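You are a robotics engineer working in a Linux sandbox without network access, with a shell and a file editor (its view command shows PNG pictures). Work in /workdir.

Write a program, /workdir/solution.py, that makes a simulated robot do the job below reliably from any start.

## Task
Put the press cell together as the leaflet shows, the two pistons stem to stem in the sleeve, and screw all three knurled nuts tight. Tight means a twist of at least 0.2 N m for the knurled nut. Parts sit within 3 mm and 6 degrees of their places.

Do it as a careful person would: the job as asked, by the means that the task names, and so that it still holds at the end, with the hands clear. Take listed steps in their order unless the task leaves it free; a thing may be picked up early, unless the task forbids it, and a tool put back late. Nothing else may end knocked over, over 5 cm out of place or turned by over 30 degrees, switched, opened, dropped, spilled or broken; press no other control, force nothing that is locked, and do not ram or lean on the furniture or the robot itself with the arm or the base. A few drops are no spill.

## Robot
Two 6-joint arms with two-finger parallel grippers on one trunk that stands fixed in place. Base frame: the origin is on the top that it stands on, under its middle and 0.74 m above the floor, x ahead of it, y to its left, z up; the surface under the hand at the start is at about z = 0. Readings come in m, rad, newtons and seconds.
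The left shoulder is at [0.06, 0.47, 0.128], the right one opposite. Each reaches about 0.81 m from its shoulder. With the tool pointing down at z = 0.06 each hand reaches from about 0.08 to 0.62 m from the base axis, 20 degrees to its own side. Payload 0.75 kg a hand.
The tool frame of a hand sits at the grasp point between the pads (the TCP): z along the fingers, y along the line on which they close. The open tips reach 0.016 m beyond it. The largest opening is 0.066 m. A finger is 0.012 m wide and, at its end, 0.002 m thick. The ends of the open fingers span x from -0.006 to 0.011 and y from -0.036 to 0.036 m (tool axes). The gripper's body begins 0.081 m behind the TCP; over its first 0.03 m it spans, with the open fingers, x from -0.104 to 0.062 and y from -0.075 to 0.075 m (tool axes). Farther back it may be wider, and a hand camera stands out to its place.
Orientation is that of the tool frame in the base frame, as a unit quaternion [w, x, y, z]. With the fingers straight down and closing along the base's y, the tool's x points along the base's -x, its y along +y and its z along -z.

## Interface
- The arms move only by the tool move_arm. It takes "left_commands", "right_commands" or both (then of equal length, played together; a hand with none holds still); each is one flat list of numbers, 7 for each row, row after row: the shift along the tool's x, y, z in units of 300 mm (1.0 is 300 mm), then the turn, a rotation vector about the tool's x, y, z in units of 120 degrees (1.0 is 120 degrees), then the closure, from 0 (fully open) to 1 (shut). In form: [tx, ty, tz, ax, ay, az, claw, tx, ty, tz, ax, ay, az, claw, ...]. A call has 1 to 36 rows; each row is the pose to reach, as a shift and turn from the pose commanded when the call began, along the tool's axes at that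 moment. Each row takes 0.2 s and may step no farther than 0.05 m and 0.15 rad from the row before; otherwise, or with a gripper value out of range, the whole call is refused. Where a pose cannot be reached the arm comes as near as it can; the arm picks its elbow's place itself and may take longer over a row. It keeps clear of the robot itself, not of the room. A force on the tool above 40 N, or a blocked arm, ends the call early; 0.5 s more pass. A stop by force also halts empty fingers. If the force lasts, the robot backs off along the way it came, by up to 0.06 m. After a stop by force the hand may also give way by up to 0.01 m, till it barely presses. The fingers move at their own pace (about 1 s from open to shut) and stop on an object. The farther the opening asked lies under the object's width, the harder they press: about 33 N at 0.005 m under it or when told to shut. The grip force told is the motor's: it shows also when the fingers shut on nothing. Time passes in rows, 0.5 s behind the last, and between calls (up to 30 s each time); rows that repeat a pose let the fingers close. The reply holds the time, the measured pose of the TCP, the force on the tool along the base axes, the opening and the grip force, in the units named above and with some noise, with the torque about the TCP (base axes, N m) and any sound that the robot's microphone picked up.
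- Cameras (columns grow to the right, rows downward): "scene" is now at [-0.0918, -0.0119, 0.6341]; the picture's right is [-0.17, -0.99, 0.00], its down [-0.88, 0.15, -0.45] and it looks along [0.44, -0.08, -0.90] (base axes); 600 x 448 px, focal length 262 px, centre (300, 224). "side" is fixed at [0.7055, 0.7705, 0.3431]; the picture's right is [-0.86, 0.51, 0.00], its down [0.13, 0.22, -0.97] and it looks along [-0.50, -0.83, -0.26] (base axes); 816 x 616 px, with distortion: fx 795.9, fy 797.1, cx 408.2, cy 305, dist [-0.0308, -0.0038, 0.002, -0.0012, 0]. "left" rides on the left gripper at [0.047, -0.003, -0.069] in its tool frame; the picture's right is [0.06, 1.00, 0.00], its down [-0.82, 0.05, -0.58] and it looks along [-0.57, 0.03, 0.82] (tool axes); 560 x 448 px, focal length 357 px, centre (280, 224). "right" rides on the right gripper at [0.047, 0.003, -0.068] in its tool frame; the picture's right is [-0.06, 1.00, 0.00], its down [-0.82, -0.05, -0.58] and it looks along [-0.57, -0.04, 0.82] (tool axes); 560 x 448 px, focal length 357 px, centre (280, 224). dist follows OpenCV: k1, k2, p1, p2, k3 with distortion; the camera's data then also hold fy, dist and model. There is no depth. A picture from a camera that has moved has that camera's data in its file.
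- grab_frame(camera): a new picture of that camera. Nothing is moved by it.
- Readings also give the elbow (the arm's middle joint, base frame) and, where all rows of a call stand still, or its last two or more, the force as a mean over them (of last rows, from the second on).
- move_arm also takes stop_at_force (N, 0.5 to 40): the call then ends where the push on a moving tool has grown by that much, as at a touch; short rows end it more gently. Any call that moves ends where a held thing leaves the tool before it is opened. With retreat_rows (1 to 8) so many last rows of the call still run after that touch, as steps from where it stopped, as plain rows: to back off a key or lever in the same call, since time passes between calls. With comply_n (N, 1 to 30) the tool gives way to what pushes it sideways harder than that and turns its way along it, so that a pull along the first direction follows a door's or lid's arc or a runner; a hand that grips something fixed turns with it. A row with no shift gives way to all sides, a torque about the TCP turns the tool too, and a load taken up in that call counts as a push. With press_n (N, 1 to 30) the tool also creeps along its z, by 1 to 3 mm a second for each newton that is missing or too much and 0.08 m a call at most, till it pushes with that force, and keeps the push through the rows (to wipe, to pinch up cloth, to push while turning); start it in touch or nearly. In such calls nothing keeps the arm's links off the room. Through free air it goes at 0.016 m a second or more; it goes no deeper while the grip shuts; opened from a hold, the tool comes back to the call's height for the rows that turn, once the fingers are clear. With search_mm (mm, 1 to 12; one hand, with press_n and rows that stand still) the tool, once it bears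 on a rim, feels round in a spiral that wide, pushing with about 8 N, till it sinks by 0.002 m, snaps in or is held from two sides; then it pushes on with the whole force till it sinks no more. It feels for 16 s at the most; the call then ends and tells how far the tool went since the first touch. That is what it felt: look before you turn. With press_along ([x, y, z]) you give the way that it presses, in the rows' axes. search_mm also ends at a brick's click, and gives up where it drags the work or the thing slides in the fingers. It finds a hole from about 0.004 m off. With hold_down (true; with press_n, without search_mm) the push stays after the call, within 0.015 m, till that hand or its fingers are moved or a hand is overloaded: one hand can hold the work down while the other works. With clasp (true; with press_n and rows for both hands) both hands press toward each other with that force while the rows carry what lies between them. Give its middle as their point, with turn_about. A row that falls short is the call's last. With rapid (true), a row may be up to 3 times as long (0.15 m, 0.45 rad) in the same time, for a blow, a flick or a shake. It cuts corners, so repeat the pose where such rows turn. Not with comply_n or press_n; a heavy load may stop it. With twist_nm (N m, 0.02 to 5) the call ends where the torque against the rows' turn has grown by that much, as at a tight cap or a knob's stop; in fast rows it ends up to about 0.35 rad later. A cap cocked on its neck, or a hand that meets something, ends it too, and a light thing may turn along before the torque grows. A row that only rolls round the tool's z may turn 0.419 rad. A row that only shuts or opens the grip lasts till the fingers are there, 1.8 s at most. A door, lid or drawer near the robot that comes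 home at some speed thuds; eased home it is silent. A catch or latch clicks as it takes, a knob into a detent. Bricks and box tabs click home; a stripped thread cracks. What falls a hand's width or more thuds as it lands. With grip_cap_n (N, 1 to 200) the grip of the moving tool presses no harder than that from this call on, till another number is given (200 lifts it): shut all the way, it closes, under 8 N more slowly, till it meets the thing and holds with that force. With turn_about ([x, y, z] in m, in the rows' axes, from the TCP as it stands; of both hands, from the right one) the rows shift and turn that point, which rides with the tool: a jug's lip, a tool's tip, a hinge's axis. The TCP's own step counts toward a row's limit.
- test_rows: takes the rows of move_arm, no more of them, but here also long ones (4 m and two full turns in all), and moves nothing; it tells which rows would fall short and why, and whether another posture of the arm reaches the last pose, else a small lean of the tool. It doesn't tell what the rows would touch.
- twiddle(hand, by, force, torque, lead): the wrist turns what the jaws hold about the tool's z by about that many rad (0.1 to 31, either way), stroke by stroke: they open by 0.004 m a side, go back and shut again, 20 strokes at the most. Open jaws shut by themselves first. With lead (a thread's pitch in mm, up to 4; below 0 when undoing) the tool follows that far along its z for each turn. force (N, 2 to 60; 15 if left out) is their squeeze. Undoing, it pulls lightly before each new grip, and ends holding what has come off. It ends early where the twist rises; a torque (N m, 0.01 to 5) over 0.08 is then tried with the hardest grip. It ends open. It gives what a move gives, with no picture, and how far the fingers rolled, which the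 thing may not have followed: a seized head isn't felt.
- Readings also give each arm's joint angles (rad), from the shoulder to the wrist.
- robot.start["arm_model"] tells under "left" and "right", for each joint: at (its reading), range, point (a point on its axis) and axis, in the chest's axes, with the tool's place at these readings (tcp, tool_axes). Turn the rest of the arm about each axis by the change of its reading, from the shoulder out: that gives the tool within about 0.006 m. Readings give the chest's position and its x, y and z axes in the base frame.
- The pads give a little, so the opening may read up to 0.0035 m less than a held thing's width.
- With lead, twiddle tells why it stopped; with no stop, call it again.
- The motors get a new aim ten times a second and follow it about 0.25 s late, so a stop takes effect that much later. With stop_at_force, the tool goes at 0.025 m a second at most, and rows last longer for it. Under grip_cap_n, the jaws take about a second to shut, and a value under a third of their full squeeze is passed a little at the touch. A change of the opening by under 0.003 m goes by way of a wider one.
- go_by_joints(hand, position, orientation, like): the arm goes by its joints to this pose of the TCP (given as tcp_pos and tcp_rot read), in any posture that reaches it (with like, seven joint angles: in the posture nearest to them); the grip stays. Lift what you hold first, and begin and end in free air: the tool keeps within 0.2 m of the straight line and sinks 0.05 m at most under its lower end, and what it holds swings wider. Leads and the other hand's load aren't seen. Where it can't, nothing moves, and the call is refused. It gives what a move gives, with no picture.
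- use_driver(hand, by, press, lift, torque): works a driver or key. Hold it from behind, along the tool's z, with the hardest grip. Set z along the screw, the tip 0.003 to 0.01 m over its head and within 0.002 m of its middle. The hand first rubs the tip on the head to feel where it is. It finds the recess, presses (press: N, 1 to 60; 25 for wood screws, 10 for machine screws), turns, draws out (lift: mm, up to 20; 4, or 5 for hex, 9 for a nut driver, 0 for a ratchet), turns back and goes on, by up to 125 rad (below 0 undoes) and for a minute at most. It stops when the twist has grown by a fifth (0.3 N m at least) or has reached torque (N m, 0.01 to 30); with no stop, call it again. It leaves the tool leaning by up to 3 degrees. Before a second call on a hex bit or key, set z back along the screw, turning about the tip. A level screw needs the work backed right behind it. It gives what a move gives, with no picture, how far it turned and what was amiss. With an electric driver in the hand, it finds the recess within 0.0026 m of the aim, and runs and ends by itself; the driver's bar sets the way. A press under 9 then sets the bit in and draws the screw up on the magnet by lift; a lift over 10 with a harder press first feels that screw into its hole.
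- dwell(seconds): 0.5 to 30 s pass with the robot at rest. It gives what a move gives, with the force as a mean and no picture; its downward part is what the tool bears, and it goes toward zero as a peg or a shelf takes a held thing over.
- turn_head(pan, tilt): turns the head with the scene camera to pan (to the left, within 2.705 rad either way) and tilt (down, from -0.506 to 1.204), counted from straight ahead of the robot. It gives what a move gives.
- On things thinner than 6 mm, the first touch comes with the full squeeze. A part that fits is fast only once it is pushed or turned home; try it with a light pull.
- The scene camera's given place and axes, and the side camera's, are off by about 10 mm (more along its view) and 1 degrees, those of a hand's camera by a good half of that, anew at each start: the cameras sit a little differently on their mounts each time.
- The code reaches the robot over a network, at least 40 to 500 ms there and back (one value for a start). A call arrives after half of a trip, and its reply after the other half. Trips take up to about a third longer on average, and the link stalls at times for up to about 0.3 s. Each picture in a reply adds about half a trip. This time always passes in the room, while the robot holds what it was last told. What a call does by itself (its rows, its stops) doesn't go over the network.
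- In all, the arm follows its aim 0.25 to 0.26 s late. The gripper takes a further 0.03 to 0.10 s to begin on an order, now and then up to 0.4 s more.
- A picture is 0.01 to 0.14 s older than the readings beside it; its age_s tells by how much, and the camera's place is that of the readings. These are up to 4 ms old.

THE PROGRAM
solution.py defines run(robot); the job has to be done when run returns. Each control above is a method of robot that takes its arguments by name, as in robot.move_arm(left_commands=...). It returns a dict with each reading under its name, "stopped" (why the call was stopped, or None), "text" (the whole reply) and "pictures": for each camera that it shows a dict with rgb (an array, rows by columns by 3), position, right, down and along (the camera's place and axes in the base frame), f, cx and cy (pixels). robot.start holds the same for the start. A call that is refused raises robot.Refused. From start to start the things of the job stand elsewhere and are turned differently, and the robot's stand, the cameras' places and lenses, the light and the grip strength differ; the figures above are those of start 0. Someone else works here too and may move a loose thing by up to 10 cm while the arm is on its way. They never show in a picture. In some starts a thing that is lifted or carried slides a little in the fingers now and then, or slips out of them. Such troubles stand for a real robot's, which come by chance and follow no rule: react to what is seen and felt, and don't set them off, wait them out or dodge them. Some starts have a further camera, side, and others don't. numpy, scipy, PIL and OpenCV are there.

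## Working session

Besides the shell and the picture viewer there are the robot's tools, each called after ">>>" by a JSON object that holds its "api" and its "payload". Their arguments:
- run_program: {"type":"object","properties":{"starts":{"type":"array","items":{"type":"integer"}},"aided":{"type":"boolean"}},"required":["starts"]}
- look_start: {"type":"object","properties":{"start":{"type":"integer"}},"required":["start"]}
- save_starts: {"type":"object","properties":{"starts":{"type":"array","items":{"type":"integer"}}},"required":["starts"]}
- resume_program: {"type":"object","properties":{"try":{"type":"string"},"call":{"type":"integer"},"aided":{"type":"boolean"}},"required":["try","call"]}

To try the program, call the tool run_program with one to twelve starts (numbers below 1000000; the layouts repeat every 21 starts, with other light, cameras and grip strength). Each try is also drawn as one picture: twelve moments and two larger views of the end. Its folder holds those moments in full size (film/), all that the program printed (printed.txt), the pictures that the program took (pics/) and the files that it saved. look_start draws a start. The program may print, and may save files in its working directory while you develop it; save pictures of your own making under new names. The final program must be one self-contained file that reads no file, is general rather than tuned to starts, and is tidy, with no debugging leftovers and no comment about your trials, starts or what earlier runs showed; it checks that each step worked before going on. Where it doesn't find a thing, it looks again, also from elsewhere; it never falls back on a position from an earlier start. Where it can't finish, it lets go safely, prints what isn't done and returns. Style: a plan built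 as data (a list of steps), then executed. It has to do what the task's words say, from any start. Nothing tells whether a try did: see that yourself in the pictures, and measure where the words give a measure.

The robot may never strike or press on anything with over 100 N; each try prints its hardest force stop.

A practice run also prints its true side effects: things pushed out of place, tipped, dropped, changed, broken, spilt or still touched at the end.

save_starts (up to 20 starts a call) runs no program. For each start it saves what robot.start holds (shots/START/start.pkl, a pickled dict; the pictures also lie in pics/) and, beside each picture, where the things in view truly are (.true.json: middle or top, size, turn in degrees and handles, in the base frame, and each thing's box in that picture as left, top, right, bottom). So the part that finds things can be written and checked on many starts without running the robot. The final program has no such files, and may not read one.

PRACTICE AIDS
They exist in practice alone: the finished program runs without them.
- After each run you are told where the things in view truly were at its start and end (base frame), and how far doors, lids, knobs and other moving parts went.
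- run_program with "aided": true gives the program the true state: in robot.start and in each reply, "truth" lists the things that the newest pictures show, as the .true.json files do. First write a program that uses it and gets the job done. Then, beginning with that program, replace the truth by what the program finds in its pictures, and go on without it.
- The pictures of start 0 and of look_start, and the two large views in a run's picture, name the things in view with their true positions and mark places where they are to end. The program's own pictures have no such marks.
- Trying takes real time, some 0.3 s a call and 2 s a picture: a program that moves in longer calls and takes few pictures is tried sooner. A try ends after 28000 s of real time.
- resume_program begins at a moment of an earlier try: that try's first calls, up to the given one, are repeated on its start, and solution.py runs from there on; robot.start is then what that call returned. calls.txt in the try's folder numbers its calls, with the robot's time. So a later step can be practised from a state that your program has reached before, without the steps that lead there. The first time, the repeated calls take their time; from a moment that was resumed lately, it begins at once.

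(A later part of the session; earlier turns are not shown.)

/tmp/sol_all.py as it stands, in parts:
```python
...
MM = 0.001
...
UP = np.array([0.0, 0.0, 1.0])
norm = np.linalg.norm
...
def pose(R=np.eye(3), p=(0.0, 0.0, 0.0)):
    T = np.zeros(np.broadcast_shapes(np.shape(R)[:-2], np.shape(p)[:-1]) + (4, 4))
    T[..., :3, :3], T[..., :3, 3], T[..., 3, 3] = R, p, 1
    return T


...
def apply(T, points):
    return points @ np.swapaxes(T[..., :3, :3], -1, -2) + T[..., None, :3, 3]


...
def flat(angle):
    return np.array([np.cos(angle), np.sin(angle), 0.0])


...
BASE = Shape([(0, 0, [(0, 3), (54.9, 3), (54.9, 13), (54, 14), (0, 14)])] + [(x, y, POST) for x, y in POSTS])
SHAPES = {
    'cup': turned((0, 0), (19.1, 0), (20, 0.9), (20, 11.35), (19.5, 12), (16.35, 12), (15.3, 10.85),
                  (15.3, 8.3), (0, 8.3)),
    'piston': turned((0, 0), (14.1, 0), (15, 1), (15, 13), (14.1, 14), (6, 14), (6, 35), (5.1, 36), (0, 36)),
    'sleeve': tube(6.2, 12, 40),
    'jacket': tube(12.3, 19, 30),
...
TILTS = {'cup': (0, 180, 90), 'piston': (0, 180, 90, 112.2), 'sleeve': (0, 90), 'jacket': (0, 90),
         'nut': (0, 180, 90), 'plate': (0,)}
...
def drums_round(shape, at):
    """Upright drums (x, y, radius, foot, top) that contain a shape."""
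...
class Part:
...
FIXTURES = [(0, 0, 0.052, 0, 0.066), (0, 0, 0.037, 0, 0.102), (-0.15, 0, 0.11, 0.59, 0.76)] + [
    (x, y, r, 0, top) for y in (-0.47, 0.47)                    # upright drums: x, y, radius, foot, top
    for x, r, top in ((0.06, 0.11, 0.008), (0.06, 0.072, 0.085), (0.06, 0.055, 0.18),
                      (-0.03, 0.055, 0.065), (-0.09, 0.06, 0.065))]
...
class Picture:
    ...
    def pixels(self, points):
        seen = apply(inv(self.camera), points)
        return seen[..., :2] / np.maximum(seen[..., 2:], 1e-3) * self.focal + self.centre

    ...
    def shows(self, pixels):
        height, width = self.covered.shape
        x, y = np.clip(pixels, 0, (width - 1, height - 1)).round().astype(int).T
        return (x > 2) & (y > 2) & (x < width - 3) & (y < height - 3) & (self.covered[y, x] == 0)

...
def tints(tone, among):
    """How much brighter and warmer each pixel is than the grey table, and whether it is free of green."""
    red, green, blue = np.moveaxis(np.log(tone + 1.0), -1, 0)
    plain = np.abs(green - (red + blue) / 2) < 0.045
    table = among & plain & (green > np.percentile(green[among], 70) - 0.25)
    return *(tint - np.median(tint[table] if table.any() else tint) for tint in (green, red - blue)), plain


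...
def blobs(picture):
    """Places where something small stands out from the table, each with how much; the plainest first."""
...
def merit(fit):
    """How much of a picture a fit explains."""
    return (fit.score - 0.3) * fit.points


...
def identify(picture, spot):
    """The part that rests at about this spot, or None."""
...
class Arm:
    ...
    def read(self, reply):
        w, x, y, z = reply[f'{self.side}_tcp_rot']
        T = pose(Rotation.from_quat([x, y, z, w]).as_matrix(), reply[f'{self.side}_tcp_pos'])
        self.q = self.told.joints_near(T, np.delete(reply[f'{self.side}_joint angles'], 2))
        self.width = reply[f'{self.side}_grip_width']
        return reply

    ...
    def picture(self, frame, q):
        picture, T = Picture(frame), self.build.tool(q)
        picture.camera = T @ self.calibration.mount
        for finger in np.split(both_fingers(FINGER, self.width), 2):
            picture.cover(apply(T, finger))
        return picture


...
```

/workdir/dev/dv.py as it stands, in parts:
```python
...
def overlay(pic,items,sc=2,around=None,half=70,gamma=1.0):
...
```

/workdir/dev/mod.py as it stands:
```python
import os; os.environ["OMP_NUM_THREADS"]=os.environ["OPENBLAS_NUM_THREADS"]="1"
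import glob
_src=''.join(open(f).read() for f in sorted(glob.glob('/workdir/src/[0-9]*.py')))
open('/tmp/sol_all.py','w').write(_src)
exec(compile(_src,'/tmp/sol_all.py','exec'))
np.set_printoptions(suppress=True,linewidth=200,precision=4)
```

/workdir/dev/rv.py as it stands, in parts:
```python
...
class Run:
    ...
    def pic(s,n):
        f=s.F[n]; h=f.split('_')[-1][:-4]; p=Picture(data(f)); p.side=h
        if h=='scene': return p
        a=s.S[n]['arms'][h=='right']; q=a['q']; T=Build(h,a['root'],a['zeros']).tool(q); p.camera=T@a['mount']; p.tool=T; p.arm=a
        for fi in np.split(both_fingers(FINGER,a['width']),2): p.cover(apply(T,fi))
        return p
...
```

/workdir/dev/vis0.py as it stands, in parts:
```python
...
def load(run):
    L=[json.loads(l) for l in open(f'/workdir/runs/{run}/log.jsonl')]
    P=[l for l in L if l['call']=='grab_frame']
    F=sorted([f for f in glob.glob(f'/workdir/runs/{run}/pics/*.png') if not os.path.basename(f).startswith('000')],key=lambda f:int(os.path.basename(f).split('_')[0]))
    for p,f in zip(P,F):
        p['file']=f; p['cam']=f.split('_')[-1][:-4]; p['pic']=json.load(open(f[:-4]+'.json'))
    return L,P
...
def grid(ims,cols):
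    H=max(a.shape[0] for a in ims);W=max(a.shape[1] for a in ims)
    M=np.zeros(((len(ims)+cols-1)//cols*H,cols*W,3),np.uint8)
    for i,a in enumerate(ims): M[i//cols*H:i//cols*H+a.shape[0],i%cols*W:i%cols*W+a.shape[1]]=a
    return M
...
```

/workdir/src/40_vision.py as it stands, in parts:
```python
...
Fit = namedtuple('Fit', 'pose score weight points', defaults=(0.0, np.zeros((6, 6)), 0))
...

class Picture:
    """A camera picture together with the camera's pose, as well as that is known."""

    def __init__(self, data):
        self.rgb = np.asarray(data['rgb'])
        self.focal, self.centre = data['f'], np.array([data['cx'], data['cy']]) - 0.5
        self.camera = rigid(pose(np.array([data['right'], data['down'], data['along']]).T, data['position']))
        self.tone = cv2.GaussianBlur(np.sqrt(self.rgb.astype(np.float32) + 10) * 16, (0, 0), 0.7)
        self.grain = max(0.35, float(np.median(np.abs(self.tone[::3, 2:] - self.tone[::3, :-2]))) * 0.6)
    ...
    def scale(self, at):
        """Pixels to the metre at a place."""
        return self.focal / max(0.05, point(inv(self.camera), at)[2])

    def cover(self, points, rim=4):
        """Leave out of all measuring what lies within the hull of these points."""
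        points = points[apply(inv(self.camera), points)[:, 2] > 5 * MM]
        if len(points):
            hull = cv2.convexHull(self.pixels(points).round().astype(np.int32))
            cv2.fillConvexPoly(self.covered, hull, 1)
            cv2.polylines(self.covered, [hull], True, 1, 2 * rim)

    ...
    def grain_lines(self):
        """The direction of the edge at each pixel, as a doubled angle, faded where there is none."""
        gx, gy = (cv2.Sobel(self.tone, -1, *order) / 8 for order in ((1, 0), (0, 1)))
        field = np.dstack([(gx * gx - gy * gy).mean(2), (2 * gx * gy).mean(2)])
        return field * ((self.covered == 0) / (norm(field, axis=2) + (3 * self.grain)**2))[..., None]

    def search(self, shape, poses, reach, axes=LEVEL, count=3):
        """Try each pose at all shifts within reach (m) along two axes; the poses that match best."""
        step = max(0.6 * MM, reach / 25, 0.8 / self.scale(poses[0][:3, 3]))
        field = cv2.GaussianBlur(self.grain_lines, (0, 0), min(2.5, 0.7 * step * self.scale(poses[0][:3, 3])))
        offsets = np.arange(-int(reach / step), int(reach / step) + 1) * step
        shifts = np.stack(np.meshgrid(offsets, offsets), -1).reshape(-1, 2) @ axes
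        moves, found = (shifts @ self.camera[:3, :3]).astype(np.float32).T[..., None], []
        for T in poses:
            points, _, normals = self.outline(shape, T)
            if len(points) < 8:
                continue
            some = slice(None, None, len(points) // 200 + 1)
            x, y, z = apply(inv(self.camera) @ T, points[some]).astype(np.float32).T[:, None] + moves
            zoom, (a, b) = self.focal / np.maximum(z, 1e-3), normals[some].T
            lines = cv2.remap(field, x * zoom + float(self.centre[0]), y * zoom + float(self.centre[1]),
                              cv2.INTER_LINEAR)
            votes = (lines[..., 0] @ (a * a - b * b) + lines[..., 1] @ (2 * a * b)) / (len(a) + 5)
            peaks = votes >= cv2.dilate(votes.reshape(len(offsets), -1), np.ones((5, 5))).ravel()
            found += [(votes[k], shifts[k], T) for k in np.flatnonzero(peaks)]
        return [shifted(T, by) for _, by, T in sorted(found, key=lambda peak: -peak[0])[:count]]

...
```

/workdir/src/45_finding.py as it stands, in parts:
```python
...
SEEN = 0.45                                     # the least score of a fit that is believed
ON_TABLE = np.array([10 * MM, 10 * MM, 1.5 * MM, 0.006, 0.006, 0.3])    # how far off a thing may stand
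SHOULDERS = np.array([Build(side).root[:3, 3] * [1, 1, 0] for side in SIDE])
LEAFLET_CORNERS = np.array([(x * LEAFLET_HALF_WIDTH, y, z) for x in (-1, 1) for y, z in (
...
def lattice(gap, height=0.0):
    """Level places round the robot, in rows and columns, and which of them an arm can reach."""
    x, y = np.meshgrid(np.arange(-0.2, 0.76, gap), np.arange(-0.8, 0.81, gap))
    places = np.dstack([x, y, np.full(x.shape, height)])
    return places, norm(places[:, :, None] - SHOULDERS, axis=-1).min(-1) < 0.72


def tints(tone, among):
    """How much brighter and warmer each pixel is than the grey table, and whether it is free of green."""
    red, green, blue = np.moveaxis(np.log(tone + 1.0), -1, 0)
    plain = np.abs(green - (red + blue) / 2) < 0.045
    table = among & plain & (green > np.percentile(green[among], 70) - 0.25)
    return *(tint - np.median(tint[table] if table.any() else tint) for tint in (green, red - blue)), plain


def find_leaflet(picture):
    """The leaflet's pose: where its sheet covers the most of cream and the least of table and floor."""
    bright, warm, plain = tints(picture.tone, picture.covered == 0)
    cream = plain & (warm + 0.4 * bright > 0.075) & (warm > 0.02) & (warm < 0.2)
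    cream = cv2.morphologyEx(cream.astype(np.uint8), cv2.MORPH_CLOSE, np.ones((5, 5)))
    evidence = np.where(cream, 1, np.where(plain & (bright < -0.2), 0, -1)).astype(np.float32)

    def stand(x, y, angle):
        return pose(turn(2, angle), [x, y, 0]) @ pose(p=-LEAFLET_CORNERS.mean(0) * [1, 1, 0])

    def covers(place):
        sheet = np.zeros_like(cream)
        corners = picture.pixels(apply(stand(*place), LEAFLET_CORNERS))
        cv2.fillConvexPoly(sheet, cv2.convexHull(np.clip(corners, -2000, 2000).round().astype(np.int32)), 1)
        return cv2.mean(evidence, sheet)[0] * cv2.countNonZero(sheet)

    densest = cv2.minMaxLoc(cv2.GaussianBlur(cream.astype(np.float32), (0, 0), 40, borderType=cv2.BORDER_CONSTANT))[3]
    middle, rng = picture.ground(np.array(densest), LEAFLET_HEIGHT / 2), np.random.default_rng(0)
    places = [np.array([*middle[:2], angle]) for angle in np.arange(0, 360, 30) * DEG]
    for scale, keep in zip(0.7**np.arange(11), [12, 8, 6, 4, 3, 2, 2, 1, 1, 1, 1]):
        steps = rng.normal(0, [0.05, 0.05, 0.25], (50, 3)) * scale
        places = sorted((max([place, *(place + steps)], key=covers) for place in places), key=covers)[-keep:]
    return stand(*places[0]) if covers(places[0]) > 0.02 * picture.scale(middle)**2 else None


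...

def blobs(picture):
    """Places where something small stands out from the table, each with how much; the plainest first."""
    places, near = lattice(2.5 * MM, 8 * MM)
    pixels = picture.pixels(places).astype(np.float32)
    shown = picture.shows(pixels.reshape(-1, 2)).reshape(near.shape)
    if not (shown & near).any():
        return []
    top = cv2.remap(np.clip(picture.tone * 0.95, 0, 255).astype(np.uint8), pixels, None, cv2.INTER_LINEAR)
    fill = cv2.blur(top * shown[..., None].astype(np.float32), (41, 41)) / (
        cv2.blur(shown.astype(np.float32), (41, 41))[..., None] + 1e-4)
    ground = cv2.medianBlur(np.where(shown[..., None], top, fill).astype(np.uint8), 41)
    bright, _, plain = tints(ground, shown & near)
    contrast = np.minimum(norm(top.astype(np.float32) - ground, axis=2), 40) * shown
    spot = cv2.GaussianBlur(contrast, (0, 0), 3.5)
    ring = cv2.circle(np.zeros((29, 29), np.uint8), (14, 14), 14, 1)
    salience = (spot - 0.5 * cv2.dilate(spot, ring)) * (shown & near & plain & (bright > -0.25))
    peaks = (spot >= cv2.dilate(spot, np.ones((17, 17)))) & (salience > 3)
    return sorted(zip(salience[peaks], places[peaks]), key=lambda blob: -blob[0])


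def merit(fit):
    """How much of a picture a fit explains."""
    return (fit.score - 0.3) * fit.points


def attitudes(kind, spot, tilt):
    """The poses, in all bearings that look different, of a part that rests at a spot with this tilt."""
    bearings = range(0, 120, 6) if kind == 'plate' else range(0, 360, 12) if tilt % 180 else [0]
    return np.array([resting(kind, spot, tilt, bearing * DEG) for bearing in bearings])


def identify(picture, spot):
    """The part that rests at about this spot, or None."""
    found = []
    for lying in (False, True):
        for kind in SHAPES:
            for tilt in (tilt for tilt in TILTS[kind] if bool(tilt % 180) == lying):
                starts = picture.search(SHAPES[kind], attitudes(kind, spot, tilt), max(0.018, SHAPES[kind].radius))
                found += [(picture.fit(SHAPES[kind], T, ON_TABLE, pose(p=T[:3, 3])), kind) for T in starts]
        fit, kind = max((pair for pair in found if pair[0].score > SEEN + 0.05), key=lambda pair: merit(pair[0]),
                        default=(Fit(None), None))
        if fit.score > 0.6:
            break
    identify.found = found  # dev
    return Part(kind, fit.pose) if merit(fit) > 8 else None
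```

```bash
cd /workdir && ls dev; cat dev/e8.py dev/e9.py dev/e16.py dev/sd.py dev/t36.py dev/rv.py
```

```text
acc.py
bot1.py
cal.pkl
cal2.pkl
cal3.pkl
calviews.pkl
dv.py
e1.py
e10.py
e11.py
e12.py
e13.py
e14.py
e15.py
e16.py
e2.py
e3.py
e4.py
e5.py
e6.py
e7.py
e8.py
e9.py
lay.py
lib0.py
mod.py
mont.py
plot.py
rv.py
sd.py
t1.py
t10.py
t11.py
t12.py
t13.py
t14.py
t15.py
t16.py
t17.py
t18.py
t19.py
t2.py
t20.py
t21.py
t22.py
t23.py
t24.py
t25.py
t26.py
t27.py
t28.py
t29.py
t3.py
t30.py
t31.py
t32.py
t33.py
t34.py
t35.py
t36.py
t4.py
t5.py
t6.py
t7.py
t8.py
t9.py
tail.py
vis0.py
zoom.py
def body(b):
    th = list(PX.start['truth']); from_truth(b, th); b.park(*b.arms)
    for pan in (0, 0.9, -0.9):
        PX.turn_head(pan=pan, tilt=1.2); PX.grab_frame(camera='scene'); th += [t for t in PX.truth if all(norm(np.subtract(t['centre'], o['centre'])) > .005 for o in th)]
    b.parts = []; from_truth(b, th); B0 = b.base; b.calibrate_arms()
    log('base', six(inv(B0) @ b.base))
    for a in b.arms:
        log(a.side, len(a.calibration.views), a.build.zeros / DEG, six(inv(Build(a.side).root) @ a.build.root)); a.build.root = B0 @ inv(b.base) @ a.build.root
    b.base = B0; b.park(*b.arms); log('calibrated')
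    for a in b.arms:
        b.take_turn(a); done = set()
        for p in sorted(b.parts, key=lambda p: heading(p.middle - a.build.root[:3, 3])):
            if p.middle[1] * SIDE[a.side] < 0: continue
            try:
                b.travel(a, b.view_of(a, p.middle)); a.look(); log('view', p.kind, p.middle * 1e3)
                if p.kind == 'cup':
                    for g in GRIPS['cup'][6::12]:
                        r = best_reach(b.room(a, without=p), 'cup', p.pose, g)
                        if r: b.travel(a, a.build.joints_near(r.tool @ STAND_OFF, r.q)); a.look(); log('standoff')
            except Exception: log(traceback.format_exc())
    b.park(*b.arms); PX.turn_head(pan=0, tilt=1.2); PX.grab_frame(camera='scene')
def run(robot): harness(robot, body)
def body(b):
    hull(b)
    for st in PLAN[5:7]:
        while True:
            t = time.time(); leg = first_leg(b, st.kind, st.seat); log('planned in %.0f s' % (time.time() - t))
            pick(b, leg.arm, leg.part, leg.grip)
            if leg.rest is None: break
            put_down(b, leg.arm, leg.rest)
        insert(b, leg.arm, st); check_seated(b, leg.arm, leg.part, st)
    st = PLAN[7]; leg = first_leg(b, st.kind, st.seat); pick(b, leg.arm, leg.part, leg.grip); a = leg.arm
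    s = Seating(b, a, st); s.line_up(); s.measure(); s.lower(st.entry - 5 * MM, 2 * MM); s.measure()
    for by in (6, 31, 31):
        r = a.read(PX.twiddle(hand=a.side, by=by, lead=1.25, torque=0.3)); a.look(); log(r['text'], a.q, s.offset * 1e3, true_of('nut', a.part.middle), true_of('press cell base', a.part.middle))
def run(robot): harness(robot, body, ('013_start3', 192))
def body(b):
    b.clear_the_view()
    for pan, tilt in ((0, 1.2), (0, 0.85)):
        PX.turn_head(pan=pan, tilt=tilt); PX.grab_frame(camera='scene')
    for a in b.arms: a.fingers(0); log('grip', PX.last[a.side + '_gripper_force'])
def run(robot): harness(robot, body)
from lay import *
import re
def scenes(shots=True):
    out=[]
    for d in sorted(glob.glob('/workdir/runs/024_*')+glob.glob('/workdir/runs/012_start1[29]'),key=lambda d:int(d.split('start')[1])):
        n=int(d.split('start')[1]); L=[json.loads(l) for l in open(d+'/log.jsonl')]; th=list([l for l in L if l['call']=='grab_frame' and l['kw']['camera']=='scene'][0]['truth'])
        th+=[t for t in things((n+21)%42 if n<19 else n)+things(n) if t['name']=='leaflet']
        out.append(('r%d'%n,sorted(glob.glob(d+'/pics/*_scene.png'))[1],layout(th)))
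    if shots:
        for n in range(12,40): out.append(('s%d'%n,f'/workdir/shots/{n}/pics/000_scene.png',layout([t for t in things(n%21) if t['name']=='leaflet']+things(n))))
    return out
from sd import *
import time
ims=[]; C=pickle.load(open('/tmp/c36.pkl','rb')) if os.path.exists('/tmp/c36.pkl') else {}
def ring(d): return np.array([(*(np.array(d[:2])+d[2]*flat(a)[:2]),z) for a in np.arange(0,6.28,.4) for z in d[3:]])
for name,f,(B,LF,parts) in scenes():
    p=Picture(data(f))
    if name not in C: L=find_leaflet(p); p.cover(apply(L,LEAFLET_CORNERS),2); C[name]=L,find_bases(p)[0]
    L,F=C[name]; p.cover(apply(L,LEAFLET_CORNERS),2)
    for d in drums_round(BASE,F.pose): p.cover(ring(d),1)
    for d in FIXTURES[:2]+FIXTURES[3:]: p.cover(ring(d),1)
    t=time.time(); bl=blobs(p); t=time.time()-t; off=(F.pose-B)[:2,3]; used=set(); s=[]
    for sal,pl in bl:
        d=[norm(q.middle[:2]+off-pl[:2]) for q in parts]; k=int(np.argmin(d))
        if d[k]<.03+.03*(parts[k].kind=='plate'): used.add(k); s.append('%s%.0f'%(parts[k].kind[:2],sal))
        else: s.append('[%.0f]'%sal)
    print(name,*s,'MISS',[q.kind for k,q in enumerate(parts) if k not in used],'%.1f'%t)
    a=p.rgb[:,:,::-1].copy()
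    for sal,pl in bl: x,y=p.pixels(pl[None])[0].astype(int); cv2.circle(a,(x,y),10,(0,0,255)); cv2.putText(a,'%.0f'%sal,(x+8,y-8),0,.35,(0,255,255))
    ims.append(a)
pickle.dump(C,open('/tmp/c36.pkl','wb')); cv2.imwrite('/workdir/v/a.png',grid([ims[k] for k in (0,2,4,6,8,12)],3))
from dv import *
KIND={'insulating cup':'cup','cell piston':'piston','pellet sleeve':'sleeve','steel jacket':'jacket','three-armed top plate':'plate','knurled nut':'nut'}
class Run:
    def __init__(s,name):
        s.dir=glob.glob(f'/workdir/runs/{name}*' if '_' not in name else f'/workdir/runs/{name}')[0]; s.S=pickle.load(open(s.dir+'/states.pkl','rb')); s.L={l['n']:l for l in map(json.loads,open(s.dir+'/log.jsonl'))}
        s.F={int(os.path.basename(f).split('_')[0]):f for f in glob.glob(s.dir+'/pics/*.png') if not os.path.basename(f).startswith('000')}
        ns=[l['n'] for l in map(json.loads,open(s.dir+'/log.jsonl')) if l['call']=='grab_frame']; s.F=dict(zip(ns[::-1],[s.F[k] for k in sorted(s.F)[::-1]]))
    def pic(s,n):
        f=s.F[n]; h=f.split('_')[-1][:-4]; p=Picture(data(f)); p.side=h
        if h=='scene': return p
        a=s.S[n]['arms'][h=='right']; q=a['q']; T=Build(h,a['root'],a['zeros']).tool(q); p.camera=T@a['mount']; p.tool=T; p.arm=a
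        for fi in np.split(both_fingers(FINGER,a['width']),2): p.cover(apply(T,fi))
        return p
    def parts(s,n): return [(SHAPES[d['kind']],d['pose']) for d in s.S[n]['parts']]
if __name__=='__main__':
    import sys
    r=Run(sys.argv[1]); ims=[]; sc=float(os.environ.get('SC',1))
    for n in map(int,sys.argv[2:]):
        p=r.pic(n); it=[(sh,T,(0,0,255)) for sh,T in r.parts(n) if point(inv(p.camera),T[:3,3])[2]>.03]+([(BASE,r.S[n]['base'],(0,255,0))] if r.S[n]['base'] is not None else [])
        a=overlay(p,[] if os.environ.get('RAW') else it,sc=sc,gamma=.8); cv2.putText(a,str(n),(4,16),0,.6,(0,255,255)); ims.append(a)
    cv2.imwrite('/workdir/v/a.png',grid(ims,int(os.environ.get('COLS',min(len(ims),max(1,int(3/sc)))))))
```

```bash
cd /workdir && cat dev/dv.py dev/lay.py; ls /tmp/v12.pkl; grep -l v12 dev/*.py; ls runs; ls runs/012_start19/pics | head -50 | tr '\n' ' '
```

```text
from mod import *
import json,glob,os,pickle,lib0,vis0
from vis0 import grid
def data(f):
    d=json.load(open(f[:-4]+'.json')); d['rgb']=np.ascontiguousarray(cv2.imread(f)[:,:,::-1]); return d
def overlay(pic,items,sc=2,around=None,half=70,gamma=1.0):
    a=(255*(pic.rgb[:,:,::-1]/255.)**gamma).astype(np.uint8); x0=y0=0
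    if around is not None:
        c=pic.pixels(np.array(around)[None])[0].astype(int); c=np.clip(c,0,[559,447]); a=np.pad(a,((half,half),(half,half),(0,0)))[c[1]:c[1]+2*half,c[0]:c[0]+2*half]; x0,y0=c-half
    a=cv2.resize(a,None,fx=sc,fy=sc,interpolation=cv2.INTER_CUBIC)
    for shape,T,col in items:
        for x,y in (pic.outline(shape,T,3)[1]-(x0,y0)+.5)*sc-.5: cv2.circle(a,(int(round(x)),int(round(y))),0 if sc<2.5 else 1,col,-1)
    return a
from dv import *
KIND={'insulating cup':'cup','cell piston':'piston','pellet sleeve':'sleeve','steel jacket':'jacket','three-armed top plate':'plate','knurled nut':'nut'}
def things(n):
    out=[]
    for f in sorted(glob.glob(f'/workdir/shots/{n}/pics/*.true.json')):
        for t in json.load(open(f))['things']:
            if not any(t['centre']==o['centre'] for o in out): out.append(t)
    return out
def layout(th):
    parts=[]; B=None; LF=pose(turn(2,89*DEG),[-.17,-.043,0])@pose(p=[0,-.0965,0])
    for t in th:
        T=pose(turn(2,t.get('yaw',0)*DEG),[*t['centre'][:2],0])
        if t['name']=='press cell base': B=T
        elif t['name']=='leaflet': LF=T@pose(p=[0,-.0965,0])
        elif t['name'] in KIND:
            k=KIND[t['name']]
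            if k=='plate': T=T@pose(p=[0,-.0102,0])
            parts.append(Part(k,T@upside_down(k) if t['tilt']>90 else T))
    return B,LF,parts
/tmp/v12.pkl
dev/t25.py
dev/t26.py
dev/t27.py
dev/t28.py
003_start7
004_start0
005_start0
006_start0
007_start0
007_start14
007_start2
008_start0
009_start0
010_start3
011_start3
012_start1
012_start11
012_start12
012_start19
012_start6
012_start8
013_start3
014_start3
015_start3
016_start3
017_start3
018_start3
019_start3
020_start3
021_start3
022_start3
023_start3
024_start0
024_start1
024_start10
024_start11
024_start2
024_start3
024_start4
024_start5
024_start6
024_start7
024_start8
024_start9
000_left.json 000_left.png 000_right.json 000_right.png 000_scene.json 000_scene.png 000_side.json 000_side.png 001_left.json 001_left.png 002_right.json 002_right.png 010_scene.json 010_scene.png 012_scene.json 012_scene.png 014_scene.json 014_scene.png 017_left.json 017_left.png 020_left.json 020_left.png 023_left.json 023_left.png 027_left.json 027_left.png 030_left.json 030_left.png 032_left.json 032_left.png 035_left.json 035_left.png 039_right.json 039_right.png 042_right.json 042_right.png 046_right.json 046_right.png 048_right.json 048_right.png 051_right.json 051_right.png 054_right.json 054_right.png 057_right.json 057_right.png 062_left.json 062_left.png 065_left.json 065_left.png 
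```

```bash
cd /workdir/dev && cat mod.py; cat t25.py; python3 -c "
import pickle; from dv import *
V=pickle.load(open('/tmp/v12.pkl','rb')); print(type(V),len(V)); v=V[0]; print(type(v), [type(x) for x in v])"
```

```text
import os; os.environ["OMP_NUM_THREADS"]=os.environ["OPENBLAS_NUM_THREADS"]="1"
import glob
_src=''.join(open(f).read() for f in sorted(glob.glob('/workdir/src/[0-9]*.py')))
open('/tmp/sol_all.py','w').write(_src)
exec(compile(_src,'/tmp/sol_all.py','exec'))
np.set_printoptions(suppress=True,linewidth=200,precision=4)
from rv import *
import re
V=[]
for st in (6,8,11,12,19):
    r=Run(f'012_start{st}')
    for l in open(r.dir+'/dev.txt'):
        m=re.match(r'\[(\d+) .*?\] (view|standoff) ?(\w*) ?(\[.*\])?',l)
        if not m: continue
        n=int(m[1]); p=r.pic(n)
        if m[2]=='view':
            xyz=np.array(m[4][1:-1].split(),float)*MM; d=min(r.S[n]['parts'],key=lambda d:norm(d['pose'][:2,3]-xyz[:2])); k,T=d['kind'],d['pose']
        f=p.locate(SHAPES[k],[T],.015,ON_TABLE); ray=T[:3,3]-p.camera[:3,3]; el=np.degrees(np.arcsin(-ray[2]/norm(ray)))
        if m[2]=='view': F=f
        print(st,n,p.side[0],k,'el %.0f'%el,'%.2f'%f.score,np.round((f.pose[:3,3]-T[:3,3])*1e3,1),'up' if T[2,2]>0 else 'down','grain %.2f'%p.grain, '' if m[2]=='view' else 'range diff %.1f'%((f.pose[:3,3]-F.pose[:3,3])@ray/norm(ray)*1e3))
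        V.append((st,n,k,T,f.pose,F.pose,m[2]))
pickle.dump(V,open('/tmp/v12.pkl','wb'))
<class 'list'> 60
<class 'tuple'> [<class 'int'>, <class 'int'>, <class 'str'>, <class 'numpy.ndarray'>, <class 'numpy.ndarray'>, <class 'numpy.ndarray'>, <class 'str'>]
```

```bash
cd /workdir/dev && cat > t37.py <<'E'
from rv import *
import time
V=pickle.load(open('/tmp/v12.pkl','rb')); R={}
rng=np.random.default_rng(0)
for st,n,k,T,f,F,what in V:
    if what!='view': continue
    r=R.setdefault(st,None) or Run(f'012_start{st}'); R[st]=r; p=r.pic(n); mid=Part(k,f).middle
    t=time.time(); bl=blobs(p); tb=time.time()-t
    near=[b for b in bl if norm(b[1][:2]-mid[:2])<.05]
    if not near: print(st,n,k,'NO BLOB'); continue
    t=time.time(); q=identify(p,near[0][1]); t=time.time()-t
    fs=sorted(identify.found,key=lambda x:-merit(x[0])); seen=[]
    for ft,kk in fs:
        key=(kk,round(ft.pose[2,2]))
        if key not in [s[0] for s in seen]: seen.append((key,'%.2f/%.0f'%(ft.score,merit(ft))))
    ok=q is not None and q.kind==k and abs(q.pose[2,2]-T[2,2])<.1 and norm(q.middle-mid)<.003
    print(st,n,k,int(T[2,2]),'OK' if ok else 'BAD','d%.0f'%(1e3*norm(p.camera[:3,3]-mid)),'sal%.0f off%.0f'%(near[0][0],1e3*norm(near[0][1][:2]-mid[:2])),'%.1fs'%t,*[f'{a[0][:3]}{a[1]}:{b}' for a,b in seen[:3]])
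E
timeout 500 python3 t37.py
```

```text
6 45 cup 1 OK d186 sal30 off4 0.5s cup1:0.69/67 cup-1:0.76/62 jac1:0.40/21
6 50 nut 1 OK d215 sal31 off2 0.5s sle1:0.49/25 nut1:0.66/16 pis-1:0.38/8
6 52 nut 1 BAD d207 sal30 off3 1.7s sle1:0.57/38 nut1:0.56/13 pis0:0.39/10
6 54 plate 1 OK d230 sal21 off6 0.5s pla1:0.72/143 nut1:0.29/-1 pis-1:0.28/-3
6 56 cup -1 OK d200 sal26 off3 0.5s cup-1:0.64/38 jac1:0.41/21 cup1:0.39/16
6 60 nut 1 OK d195 sal30 off3 1.8s pis1:0.48/23 nut1:0.57/14 pis0:0.40/10
6 62 piston 1 OK d180 sal28 off3 0.5s pis1:0.67/55 sle1:0.41/17 nut1:0.43/7
6 64 sleeve 1 OK d188 sal17 off8 0.5s sle1:0.75/59 nut-1:0.41/8 nut1:0.39/4
6 66 piston 1 OK d176 sal26 off7 0.5s pis1:0.66/54 sle1:0.43/19 nut1:0.38/4
6 68 jacket 1 OK d182 sal26 off3 0.5s jac1:0.73/89 pis1:0.46/21 cup1:0.40/20
8 47 sleeve 1 OK d190 sal24 off9 0.5s sle1:0.71/56 pis1:0.45/19 nut-1:0.44/10
8 49 piston 1 OK d184 sal28 off5 1.8s pis1:0.59/43 sle1:0.36/9 nut1:0.41/6
8 52 plate 1 OK d231 sal21 off4 0.5s pla1:0.83/180 jac1:0.36/11 pis-1:0.30/0
8 54 nut 1 OK d189 sal22 off3 0.5s nut1:0.68/19 pis-1:0.35/6 nut-1:0.36/5
8 56 piston 1 BAD d171 sal23 off50 2.0s nut1:0.55/17 nut0:0.40/10 nut-1:0.34/4
8 58 cup -1 OK d173 sal31 off1 0.5s cup-1:0.84/75 cup1:0.48/38 pis-1:0.36/7
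8 62 cup 1 OK d220 sal29 off2 0.5s cup1:0.81/77 cup-1:0.80/50 jac1:0.53/37
8 66 nut 1 OK d191 sal30 off3 0.5s nut1:0.78/24 sle1:0.46/23 pis1:0.41/17
8 68 jacket 1 OK d167 sal20 off11 0.5s jac1:0.82/115 cup1:0.47/33 pis-1:0.55/32
8 70 nut 1 OK d190 sal31 off5 0.5s nut1:0.77/24 sle1:0.46/23 nut-1:0.42/9
11 44 plate 1 OK d224 sal21 off1 0.5s pla1:0.84/193 jac1:0.33/5 nut1:0.32/1
11 46 piston 1 OK d187 sal8 off16 0.5s pis1:0.82/72 pla1:0.39/27 sle1:0.39/14
11 48 nut 1 OK d215 sal31 off1 0.5s sle1:0.45/20 nut1:0.66/16 nut-1:0.43/9
11 50 nut 1 OK d182 sal26 off1 0.5s sle1:0.50/27 nut1:0.68/20 nut-1:0.40/8
11 52 cup -1 OK d206 sal31 off1 0.5s cup-1:0.81/59 cup1:0.45/28 jac1:0.34/8
11 56 nut 1 OK d181 sal31 off0 0.5s nut1:0.67/21 nut-1:0.49/15 pis1:0.41/15
11 59 piston 1 OK d178 sal27 off4 0.5s pis1:0.80/75 sle1:0.45/25 pis-1:0.45/16
11 61 cup 1 OK d189 sal29 off0 0.5s cup1:0.77/80 cup-1:0.74/57 jac1:0.44/30
11 65 sleeve 1 BAD d178 sal20 off34 1.7s pis1:0.47/22 pis0:0.39/8 sle0:0.37/8
11 67 jacket 1 OK d185 sal29 off7 0.5s jac1:0.79/97 pis1:0.44/20 pis-1:0.42/14
12 46 cup 1 OK d230 sal25 off4 0.5s cup1:0.66/55 jac1:0.55/43 cup-1:0.72/41
12 50 jacket 1 OK d182 sal21 off15 0.5s jac1:0.81/93 cup-1:0.45/17 pis-1:0.39/11
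12 53 plate 1 OK d230 sal21 off2 0.5s pla1:0.88/197 jac1:0.42/21 cup-1:0.43/13
12 55 nut 1 OK d174 sal29 off3 0.5s nut1:0.69/22 nut-1:0.38/7 sle1:0.34/6
12 57 cup -1 OK d192 sal30 off2 0.5s cup-1:0.80/63 cup1:0.48/30 jac1:0.34/9
12 61 nut 1 OK d185 sal32 off3 0.5s nut1:0.66/20 nut-1:0.51/16 pis1:0.36/9
12 63 sleeve 1 OK d160 sal21 off5 0.5s sle1:0.75/69 nut-1:0.38/7 nut1:0.42/6
12 65 piston 1 OK d179 sal28 off3 0.5s pis1:0.82/83 sle1:0.41/18 nut-1:0.46/12
12 67 nut 1 BAD d180 sal33 off1 1.9s pis0:0.42/16 nut1:0.48/10 nut0:0.46/10
12 69 piston 1 OK d180 sal18 off8 0.5s pis1:0.85/77 cup1:0.36/11 nut1:0.42/7
19 46 sleeve 1 OK d188 sal27 off2 0.5s sle1:0.76/66 pis1:0.42/16 nut-1:0.40/7
19 48 jacket 1 OK d180 sal19 off11 0.5s jac1:0.74/95 pis1:0.47/23 pis-1:0.48/21
19 50 piston 1 OK d187 sal28 off5 0.5s pis1:0.64/46 sle1:0.36/9 cup1:0.34/7
19 53 piston 1 OK d178 sal27 off6 0.5s pis1:0.74/69 sle1:0.44/22 pis-1:0.41/13
19 55 nut 1 OK d185 sal29 off5 0.5s nut1:0.68/20 sle1:0.43/19 nut-1:0.41/9
19 57 plate 1 OK d230 sal21 off5 0.5s pla1:0.81/178 nut1:0.27/-1 jac1:0.29/-2
19 59 cup -1 OK d185 sal24 off1 0.5s cup-1:0.78/66 cup1:0.45/26 pis-1:0.37/9
19 63 nut 1 OK d190 sal30 off1 0.5s nut1:0.71/23 nut-1:0.40/7 pis1:0.32/3
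19 65 nut 1 OK d189 sal27 off2 0.5s sle1:0.48/28 nut1:0.64/18 nut-1:0.36/5
19 67 cup 1 OK d184 sal24 off3 0.5s cup1:0.73/87 cup-1:0.67/47 jac1:0.47/38
```

```bash
cd /workdir/dev && cat > t38.py <<'E'
from rv import *
V=pickle.load(open('/tmp/v12.pkl','rb')); ims=[]
for st,n,k,T,f,F,what in V:
    if (st,n) in [(6,52),(8,56),(11,65),(12,67),(11,46),(6,45),(6,50),(12,46)]:
        p=Run(f'012_start{st}').pic(n); mid=Part(k,f).middle
        ims+= [overlay(p,[],sc=2.5,around=mid,half=70),overlay(p,[(SHAPES[k],f,(0,0,255))],sc=2.5,around=mid,half=70)]
cv2.imwrite('/workdir/v/a.png',grid(ims,4))
E
timeout 500 python3 t38.py
```

```text
(no output)
```

View /workdir/v/a.png

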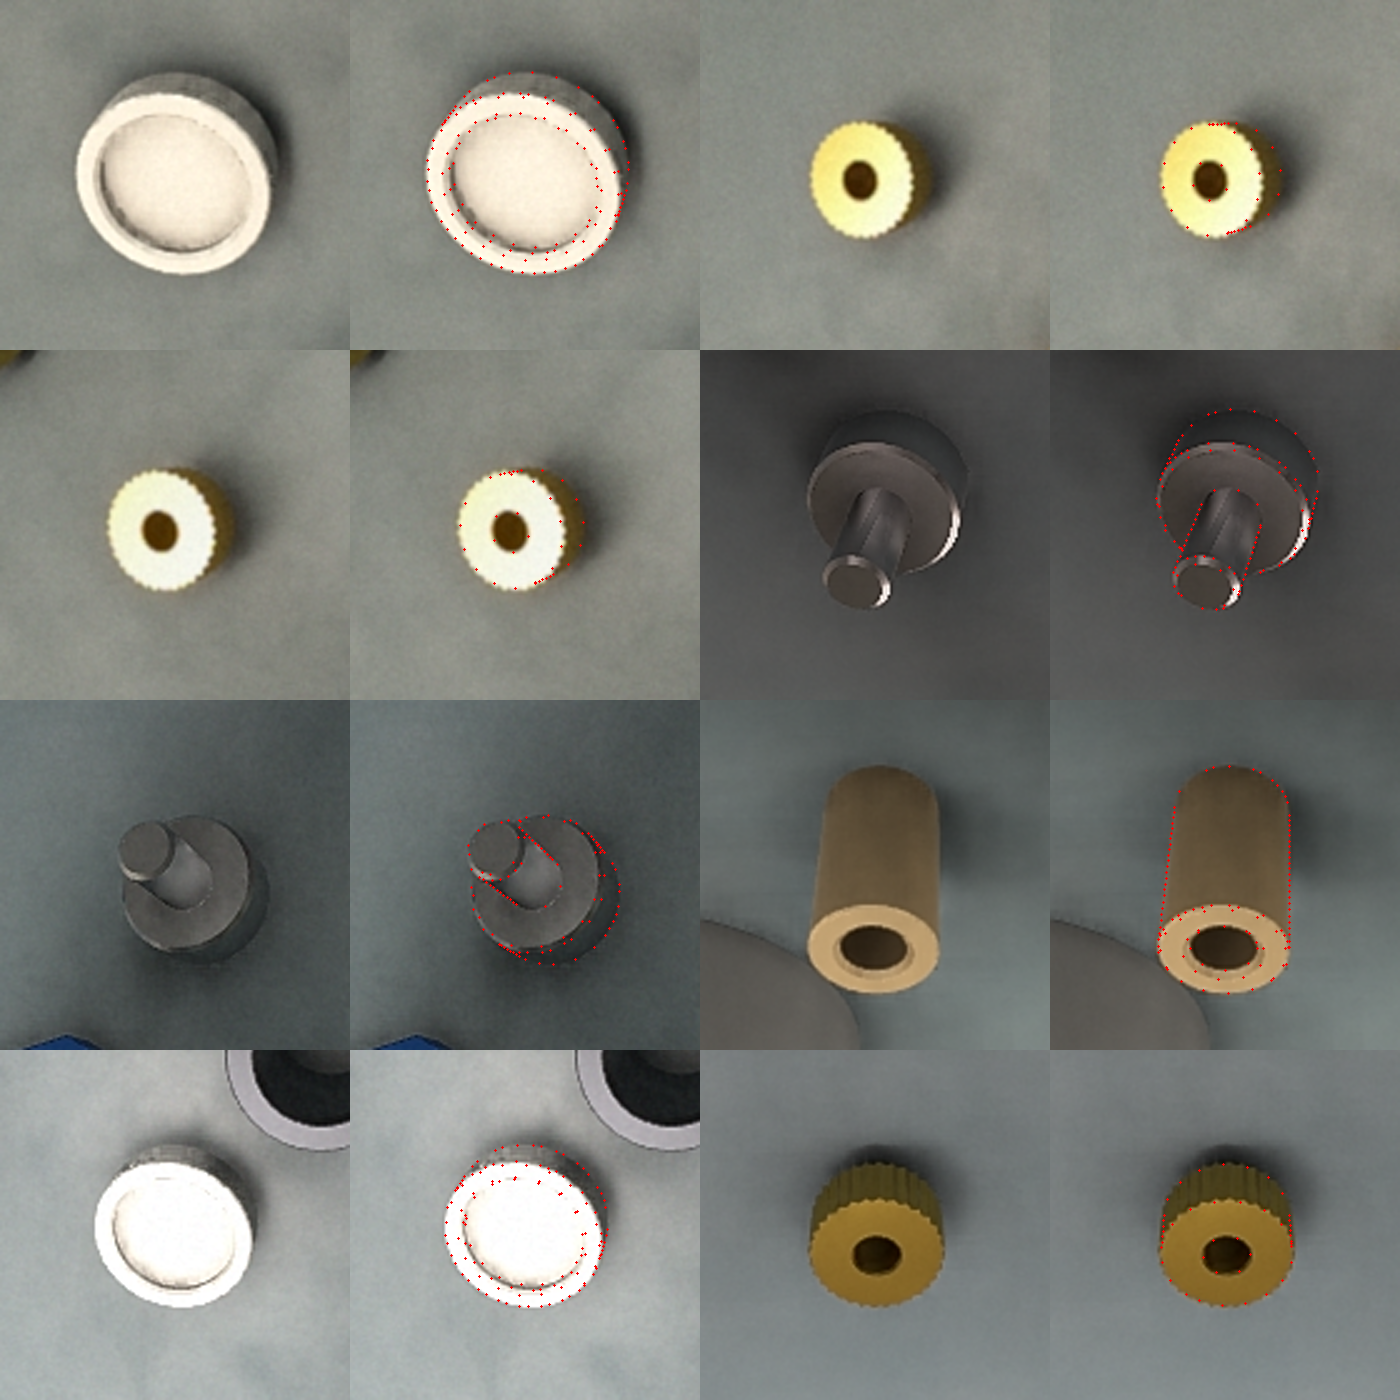

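```bash
cd /workdir/dev && cat > t39.py <<'E'
from rv import *
V=pickle.load(open('/tmp/v12.pkl','rb')); R={}; S={}
for st,n,k,T,f,F,what in V:
    r=R.setdefault(st,None) or Run(f'012_start{st}'); R[st]=r; p=r.pic(n)
    br,wa,pl=tints(p.tone,p.covered==0); sh=SHAPES[k]; m=sh.height/2*UP
    px=p.pixels(apply(f,m+(sh.cloud-m)*.8)); px=px[p.shows(px)].round().astype(int); w=wa[px[:,1],px[:,0]]; b=br[px[:,1],px[:,0]]
    S.setdefault(k,[]).append(np.r_[np.percentile(w,[10,25,50,75,90]),np.percentile(b,[25,50,75])])
np.set_printoptions(precision=2)
for k,v in S.items(): print(k,len(v),'\n min',np.min(v,0),'\n max',np.max(v,0))
E
timeout 500 python3 t39.py
```

```text
cup 20 
 min [-0.03 -0.02  0.01  0.03  0.04 -1.11 -0.7  -0.32] 
 max [0.08 0.08 0.08 0.08 0.1  0.27 0.28 0.31]
nut 15 
 min [ 0.    0.02  0.05  0.26  0.53 -0.38 -0.22 -0.2 ] 
 max [ 0.44  0.52  0.56  0.57  0.82 -0.08  0.32  0.33]
plate 5 
 min [-0.63 -0.59 -0.58 -0.56 -0.54 -0.45 -0.41 -0.39] 
 max [-0.52 -0.46 -0.32 -0.25 -0.21 -0.02  0.09  0.13]
piston 10 
 min [-0.02 -0.02 -0.01  0.02  0.04 -0.22 -0.15 -0.12] 
 max [0.03 0.05 0.05 0.06 0.07 0.23 0.39 0.39]
sleeve 5 
 min [ 0.19  0.21  0.23  0.24  0.27 -0.32 -0.28 -0.08] 
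 max [0.24 0.25 0.26 0.28 0.29 0.11 0.16 0.22]
jacket 5 
 min [-0.06 -0.05 -0.    0.01  0.02 -0.87 -0.69 -0.52] 
 max [-0.03 -0.02  0.01  0.02  0.03 -0.69 -0.47 -0.02]
```

```bash
cd /workdir && python3 - <<'E'
import re
p='src/45_finding.py'; s=open(p).read()
a=s.index('def blobs(picture):'); b=s.index('def merit(fit):')
s=s[:a]+'''def blobs(picture):
    """Places where something small stands out from the table, each with how much; the plainest first."""
    places, near = lattice(2.5 * MM, 8 * MM)
    pixels = picture.pixels(places).astype(np.float32)
    shown = picture.shows(pixels.reshape(-1, 2)).reshape(near.shape)
    if not (shown & near).any():
        return []
    top = cv2.remap(np.clip(picture.tone * 0.95, 0, 255).astype(np.uint8), pixels, None, cv2.INTER_LINEAR)
    fill = cv2.blur(top * shown[..., None].astype(np.float32), (41, 41)) / (
        cv2.blur(shown.astype(np.float32), (41, 41))[..., None] + 1e-4)
    ground = cv2.medianBlur(np.where(shown[..., None], top, fill).astype(np.uint8), 41)
    bright, _, plain = tints(ground, shown & near)
    sharp = cv2.morphologyEx(picture.tone, cv2.MORPH_GRADIENT, np.ones((5, 5))) - 6 * picture.grain
    contrast = np.maximum(norm(top.astype(np.float32) - ground, axis=2),
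                          2 * cv2.remap(sharp.mean(2), pixels, None, cv2.INTER_LINEAR) * SHARP)
    spot = cv2.GaussianBlur(np.minimum(contrast, 40) * shown, (0, 0), 3.5)
    ring = cv2.circle(np.zeros((29, 29), np.uint8), (14, 14), 14, 1)
    salience = (spot - 0.5 * cv2.dilate(spot, ring)) * (shown & near & plain & (bright > -0.25))
    peaks = (spot >= cv2.dilate(spot, np.ones((17, 17)))) & (salience > 3)
    return sorted(zip(salience[peaks], places[peaks]), key=lambda blob: -blob[0])


SHARP=1
'''+s[b:]
a=s.index('def identify(picture, spot):')
s=s[:a]+'''def coloured_like(picture, kind, at):
    """Whether a picture has the colour of this kind of part at a pose."""
    shape, (low, high) = SHAPES[kind], WARMTH.get(kind, GREY)
    pixels = picture.pixels(apply(at, 0.8 * shape.cloud + 0.1 * shape.height * UP))
    x, y = pixels[picture.shows(pixels)].round().astype(int).T
    warmth = np.percentile(picture.warmth[y, x], [25, 90]) if len(x) > 0.7 * len(pixels) else np.nan
    return np.all(np.less(low, warmth) & np.less(warmth, high))


def identify(picture, spot):
    """The part that rests at about this spot, or None."""
    found = []
    for lying in (False, True):
        for kind, shape in SHAPES.items():
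            for tilt in (tilt for tilt in TILTS[kind] if bool(tilt % 180) == lying):
                starts = picture.search(shape, attitudes(kind, spot, tilt), max(shape.height, shape.radius))
                fits = [picture.fit(shape, T, ON_TABLE, pose(p=T[:3, 3]))
                        for T in starts if coloured_like(picture, kind, T)]
                found += [(fit, kind) for fit in fits if fit.score > SEEN]
        fit, kind = max(found, key=lambda pair: merit(pair[0]), default=(Fit(None), None))
        if fit.score > 0.6:
            break
    identify.found = found  # dev
    return Part(kind, fit.pose) if merit(fit) > 8 else None
'''
s=s.replace('''SHOULDERS =''','''# bounds on how much warmer than the table a part looks, at the 25th and the 90th percentile of its pixels
WARMTH = {'nut': ((-0.1, 0.36), (1, 2)), 'sleeve': ((0.1, 0.15), (0.4, 0.45)), 'plate': ((-2, -2), (-0.2, 0.1))}
GREY = ((-0.15, -0.1), (0.13, 0.2))
SHOULDERS =''',1)
a=s.index('def tints(tone, among):'); b=s.index('def find_leaflet')
t=s[a:b]; s=s[:a]+s[b:]
open(p,'w').write(s)
p='src/40_vision.py'; s=open(p).read()
s=s.replace('class Picture:',t+'class Picture:')
s=s.replace('''        return field * ((self.covered == 0) / (norm(field, axis=2) + (3 * self.grain)**2))[..., None]
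''','''        return field / (norm(field, axis=2, keepdims=True) + (3 * self.grain)**2)

    @functools.cached_property
    def warmth(self):
        return tints(self.tone, self.covered == 0)[1]
''')
s=s.replace('''        field = cv2.GaussianBlur(self.grain_lines, (0, 0), min(2.5, 0.7 * step * self.scale(poses[0][:3, 3])))''','''        field = cv2.GaussianBlur(self.grain_lines * (self.covered == 0)[..., None], (0, 0),
                                 min(2.5, 0.7 * step * self.scale(poses[0][:3, 3])))''')
open(p,'w').write(s)
E
cd dev; cat > t40.py <<'E'
from rv import *
import time,sys
V=pickle.load(open('/tmp/v12.pkl','rb')); R={}; ims=[]
def ring(d): return np.array([(*(np.array(d[:2])+d[2]*flat(a)[:2]),z) for a in np.arange(0,6.28,.4) for z in d[3:]])
for st,n,k,T,f,F,what in V:
    if what!='view': continue
    r=R.setdefault(st,None) or Run(f'012_start{st}'); R[st]=r; p=r.pic(n); S=r.S[n]; true=[Part(d['kind'],d['pose']) for d in S['parts']]
    for d in drums_round(BASE,S['base'])+FIXTURES[:2]+FIXTURES[3:]: p.cover(ring(d),3)
    t=time.time(); got=[]; out=[]; eye=p.camera[:3,3]
    for sal,spot in blobs(p):
        if sal<9 or norm(spot-eye)>.3 or not p.shows(p.pixels(spot[None]))[0]: continue
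        q=identify(p,spot)
        if q is None: out.append('[%.0f]'%sal); continue
        ft=max(identify.found,key=lambda x:merit(x[0]))[0]
        p.cover(apply(q.pose,q.shape.cloud),2); o=min(true,key=lambda o:norm(o.middle-q.middle)); ok=o.kind==q.kind and abs(q.pose[2,2]-o.pose[2,2])<.1 and norm(o.middle-q.middle)<.007
        out.append('%s%s%.0f:%.2f/%.0f'%('' if ok else 'BAD-%s-%.1f-'%(o.kind,q.pose[2,2]),q.kind[:3],sal,ft.score,merit(ft))); got.append(o)
    miss=[o.kind+'%.0f'%(norm(o.middle-eye)*1e3) for o in true if o not in got and norm(o.middle-eye)<.28 and r.pic(n).shows(p.pixels(apply(o.pose,o.shape.cloud))).mean()>.9]
    print(st,n,*out,*(['MISS',miss] if miss else []),'%.0fs'%(time.time()-t))
E
timeout 560 python3 t40.py
```

```text
6 45 cup31:0.71/82 [20] [16] 3s
6 50 nut32:0.66/16 [31] MISS ['nut205'] 2s
6 52 nut33:0.72/19 nut31:0.56/13 [22] 3s
6 54 pla20:0.72/143 0s
6 56 cup27:0.64/38 BAD-nut--0.0-jac21:0.50/26 2s
6 60 nut28:0.50/11 pis27:0.65/63 cup25:0.73/36 [18] [17] 4s
6 62 pis30:0.64/45 cup27:0.76/38 [15] 2s
6 64 sle19:0.76/63 [12] 1s
6 66 pis30:0.66/54 jac29:0.77/103 pis22:0.67/37 1s
6 68 pis29:0.59/31 jac26:0.73/83 [25] pis23:0.68/39 [14] 4s
8 47 sle23:0.69/56 [10] 1s
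8 49 pis31:0.59/40 2s
8 52 pla21:0.83/180 0s
8 54 BAD-piston--1.0-pis21:0.49/21 BAD-piston--0.0-pis20:0.45/11 [10] MISS ['nut187'] 4s
8 56 [24] nut22:0.55/17 [21] MISS ['piston170'] 4s
8 58 cup33:0.84/72 0s
8 62 cup30:0.82/79 BAD-cup--1.0-cup19:0.48/12 2s
8 66 BAD-nut-0.0-nut30:0.57/16 nut29:0.79/25 [17] 3s
8 68 jac21:0.83/111 [17] 2s
8 70 nut31:0.61/15 nut31:0.69/20 [11] 2s
11 44 BAD-plate-0.0-jac21:0.46/19 [21] pla21:0.84/193 pis18:0.79/79 3s
11 46 pla20:0.82/139 [18] [17] [16] pis12:0.82/68 [12] 7s
11 48 cup33:0.84/79 nut32:0.66/16 [15] 2s
11 50 cup33:0.83/58 nut31:0.72/19 nut28:0.68/20 [24] [15] 3s
11 52 cup31:0.81/59 nut30:0.60/17 nut29:0.76/25 1s
11 56 nut31:0.67/21 nut28:0.67/22 BAD-cup--0.4-pis24:0.53/12 2s
11 59 pis32:0.80/75 jac21:0.84/75 1s
11 61 cup29:0.77/80 sle24:0.80/27 [10] 1s
11 65 sle19:0.78/58 [16] [10] 3s
11 67 jac28:0.78/93 BAD-jacket--0.4-pis20:0.64/27 [20] [13] [11] 6s
12 46 pis24:0.74/45 cup24:0.66/55 jac21:0.78/98 [10] 2s
12 50 pis22:0.76/41 jac21:0.81/91 1s
12 53 pla21:0.88/196 0s
12 55 nut29:0.69/22 [20] BAD-sleeve--1.0-nut20:0.45/9 BAD-nut--0.0-cup20:0.55/31 [19] BAD-nut-0.0-cup14:0.56/27 7s
12 57 cup32:0.81/61 [29] MISS ['nut195'] 2s
12 61 nut31:0.66/21 [29] 2s
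12 63 sle22:0.76/74 BAD-sleeve--0.0-cup20:0.49/30 2s
12 65 pis31:0.83/86 cup27:0.66/42 jac20:0.85/44 1s
12 67 nut33:0.48/10 2s
12 69 pis25:0.85/80 [10] 1s
19 46 sle31:0.74/58 jac27:0.75/82 1s
19 48 pis27:0.63/37 jac22:0.74/92 [11] [10] 3s
19 50 pis30:0.64/45 [16] [11] 3s
19 53 pis31:0.72/61 1s
19 55 [31] nut31:0.67/20 2s
19 57 BAD-plate--0.0-cup22:0.60/26 pla20:0.82/179 [11] 3s
19 59 nut32:0.67/16 BAD-nut-0.0-nut31:0.50/14 nut26:0.62/21 cup25:0.77/61 3s
19 63 nut30:0.71/23 [24] pla20:0.82/107 2s
19 65 cup33:0.80/50 cup30:0.67/54 nut29:0.63/13 nut27:0.64/18 [14] 3s
19 67 nut30:0.67/20 cup25:0.73/87 [11] 2s
```

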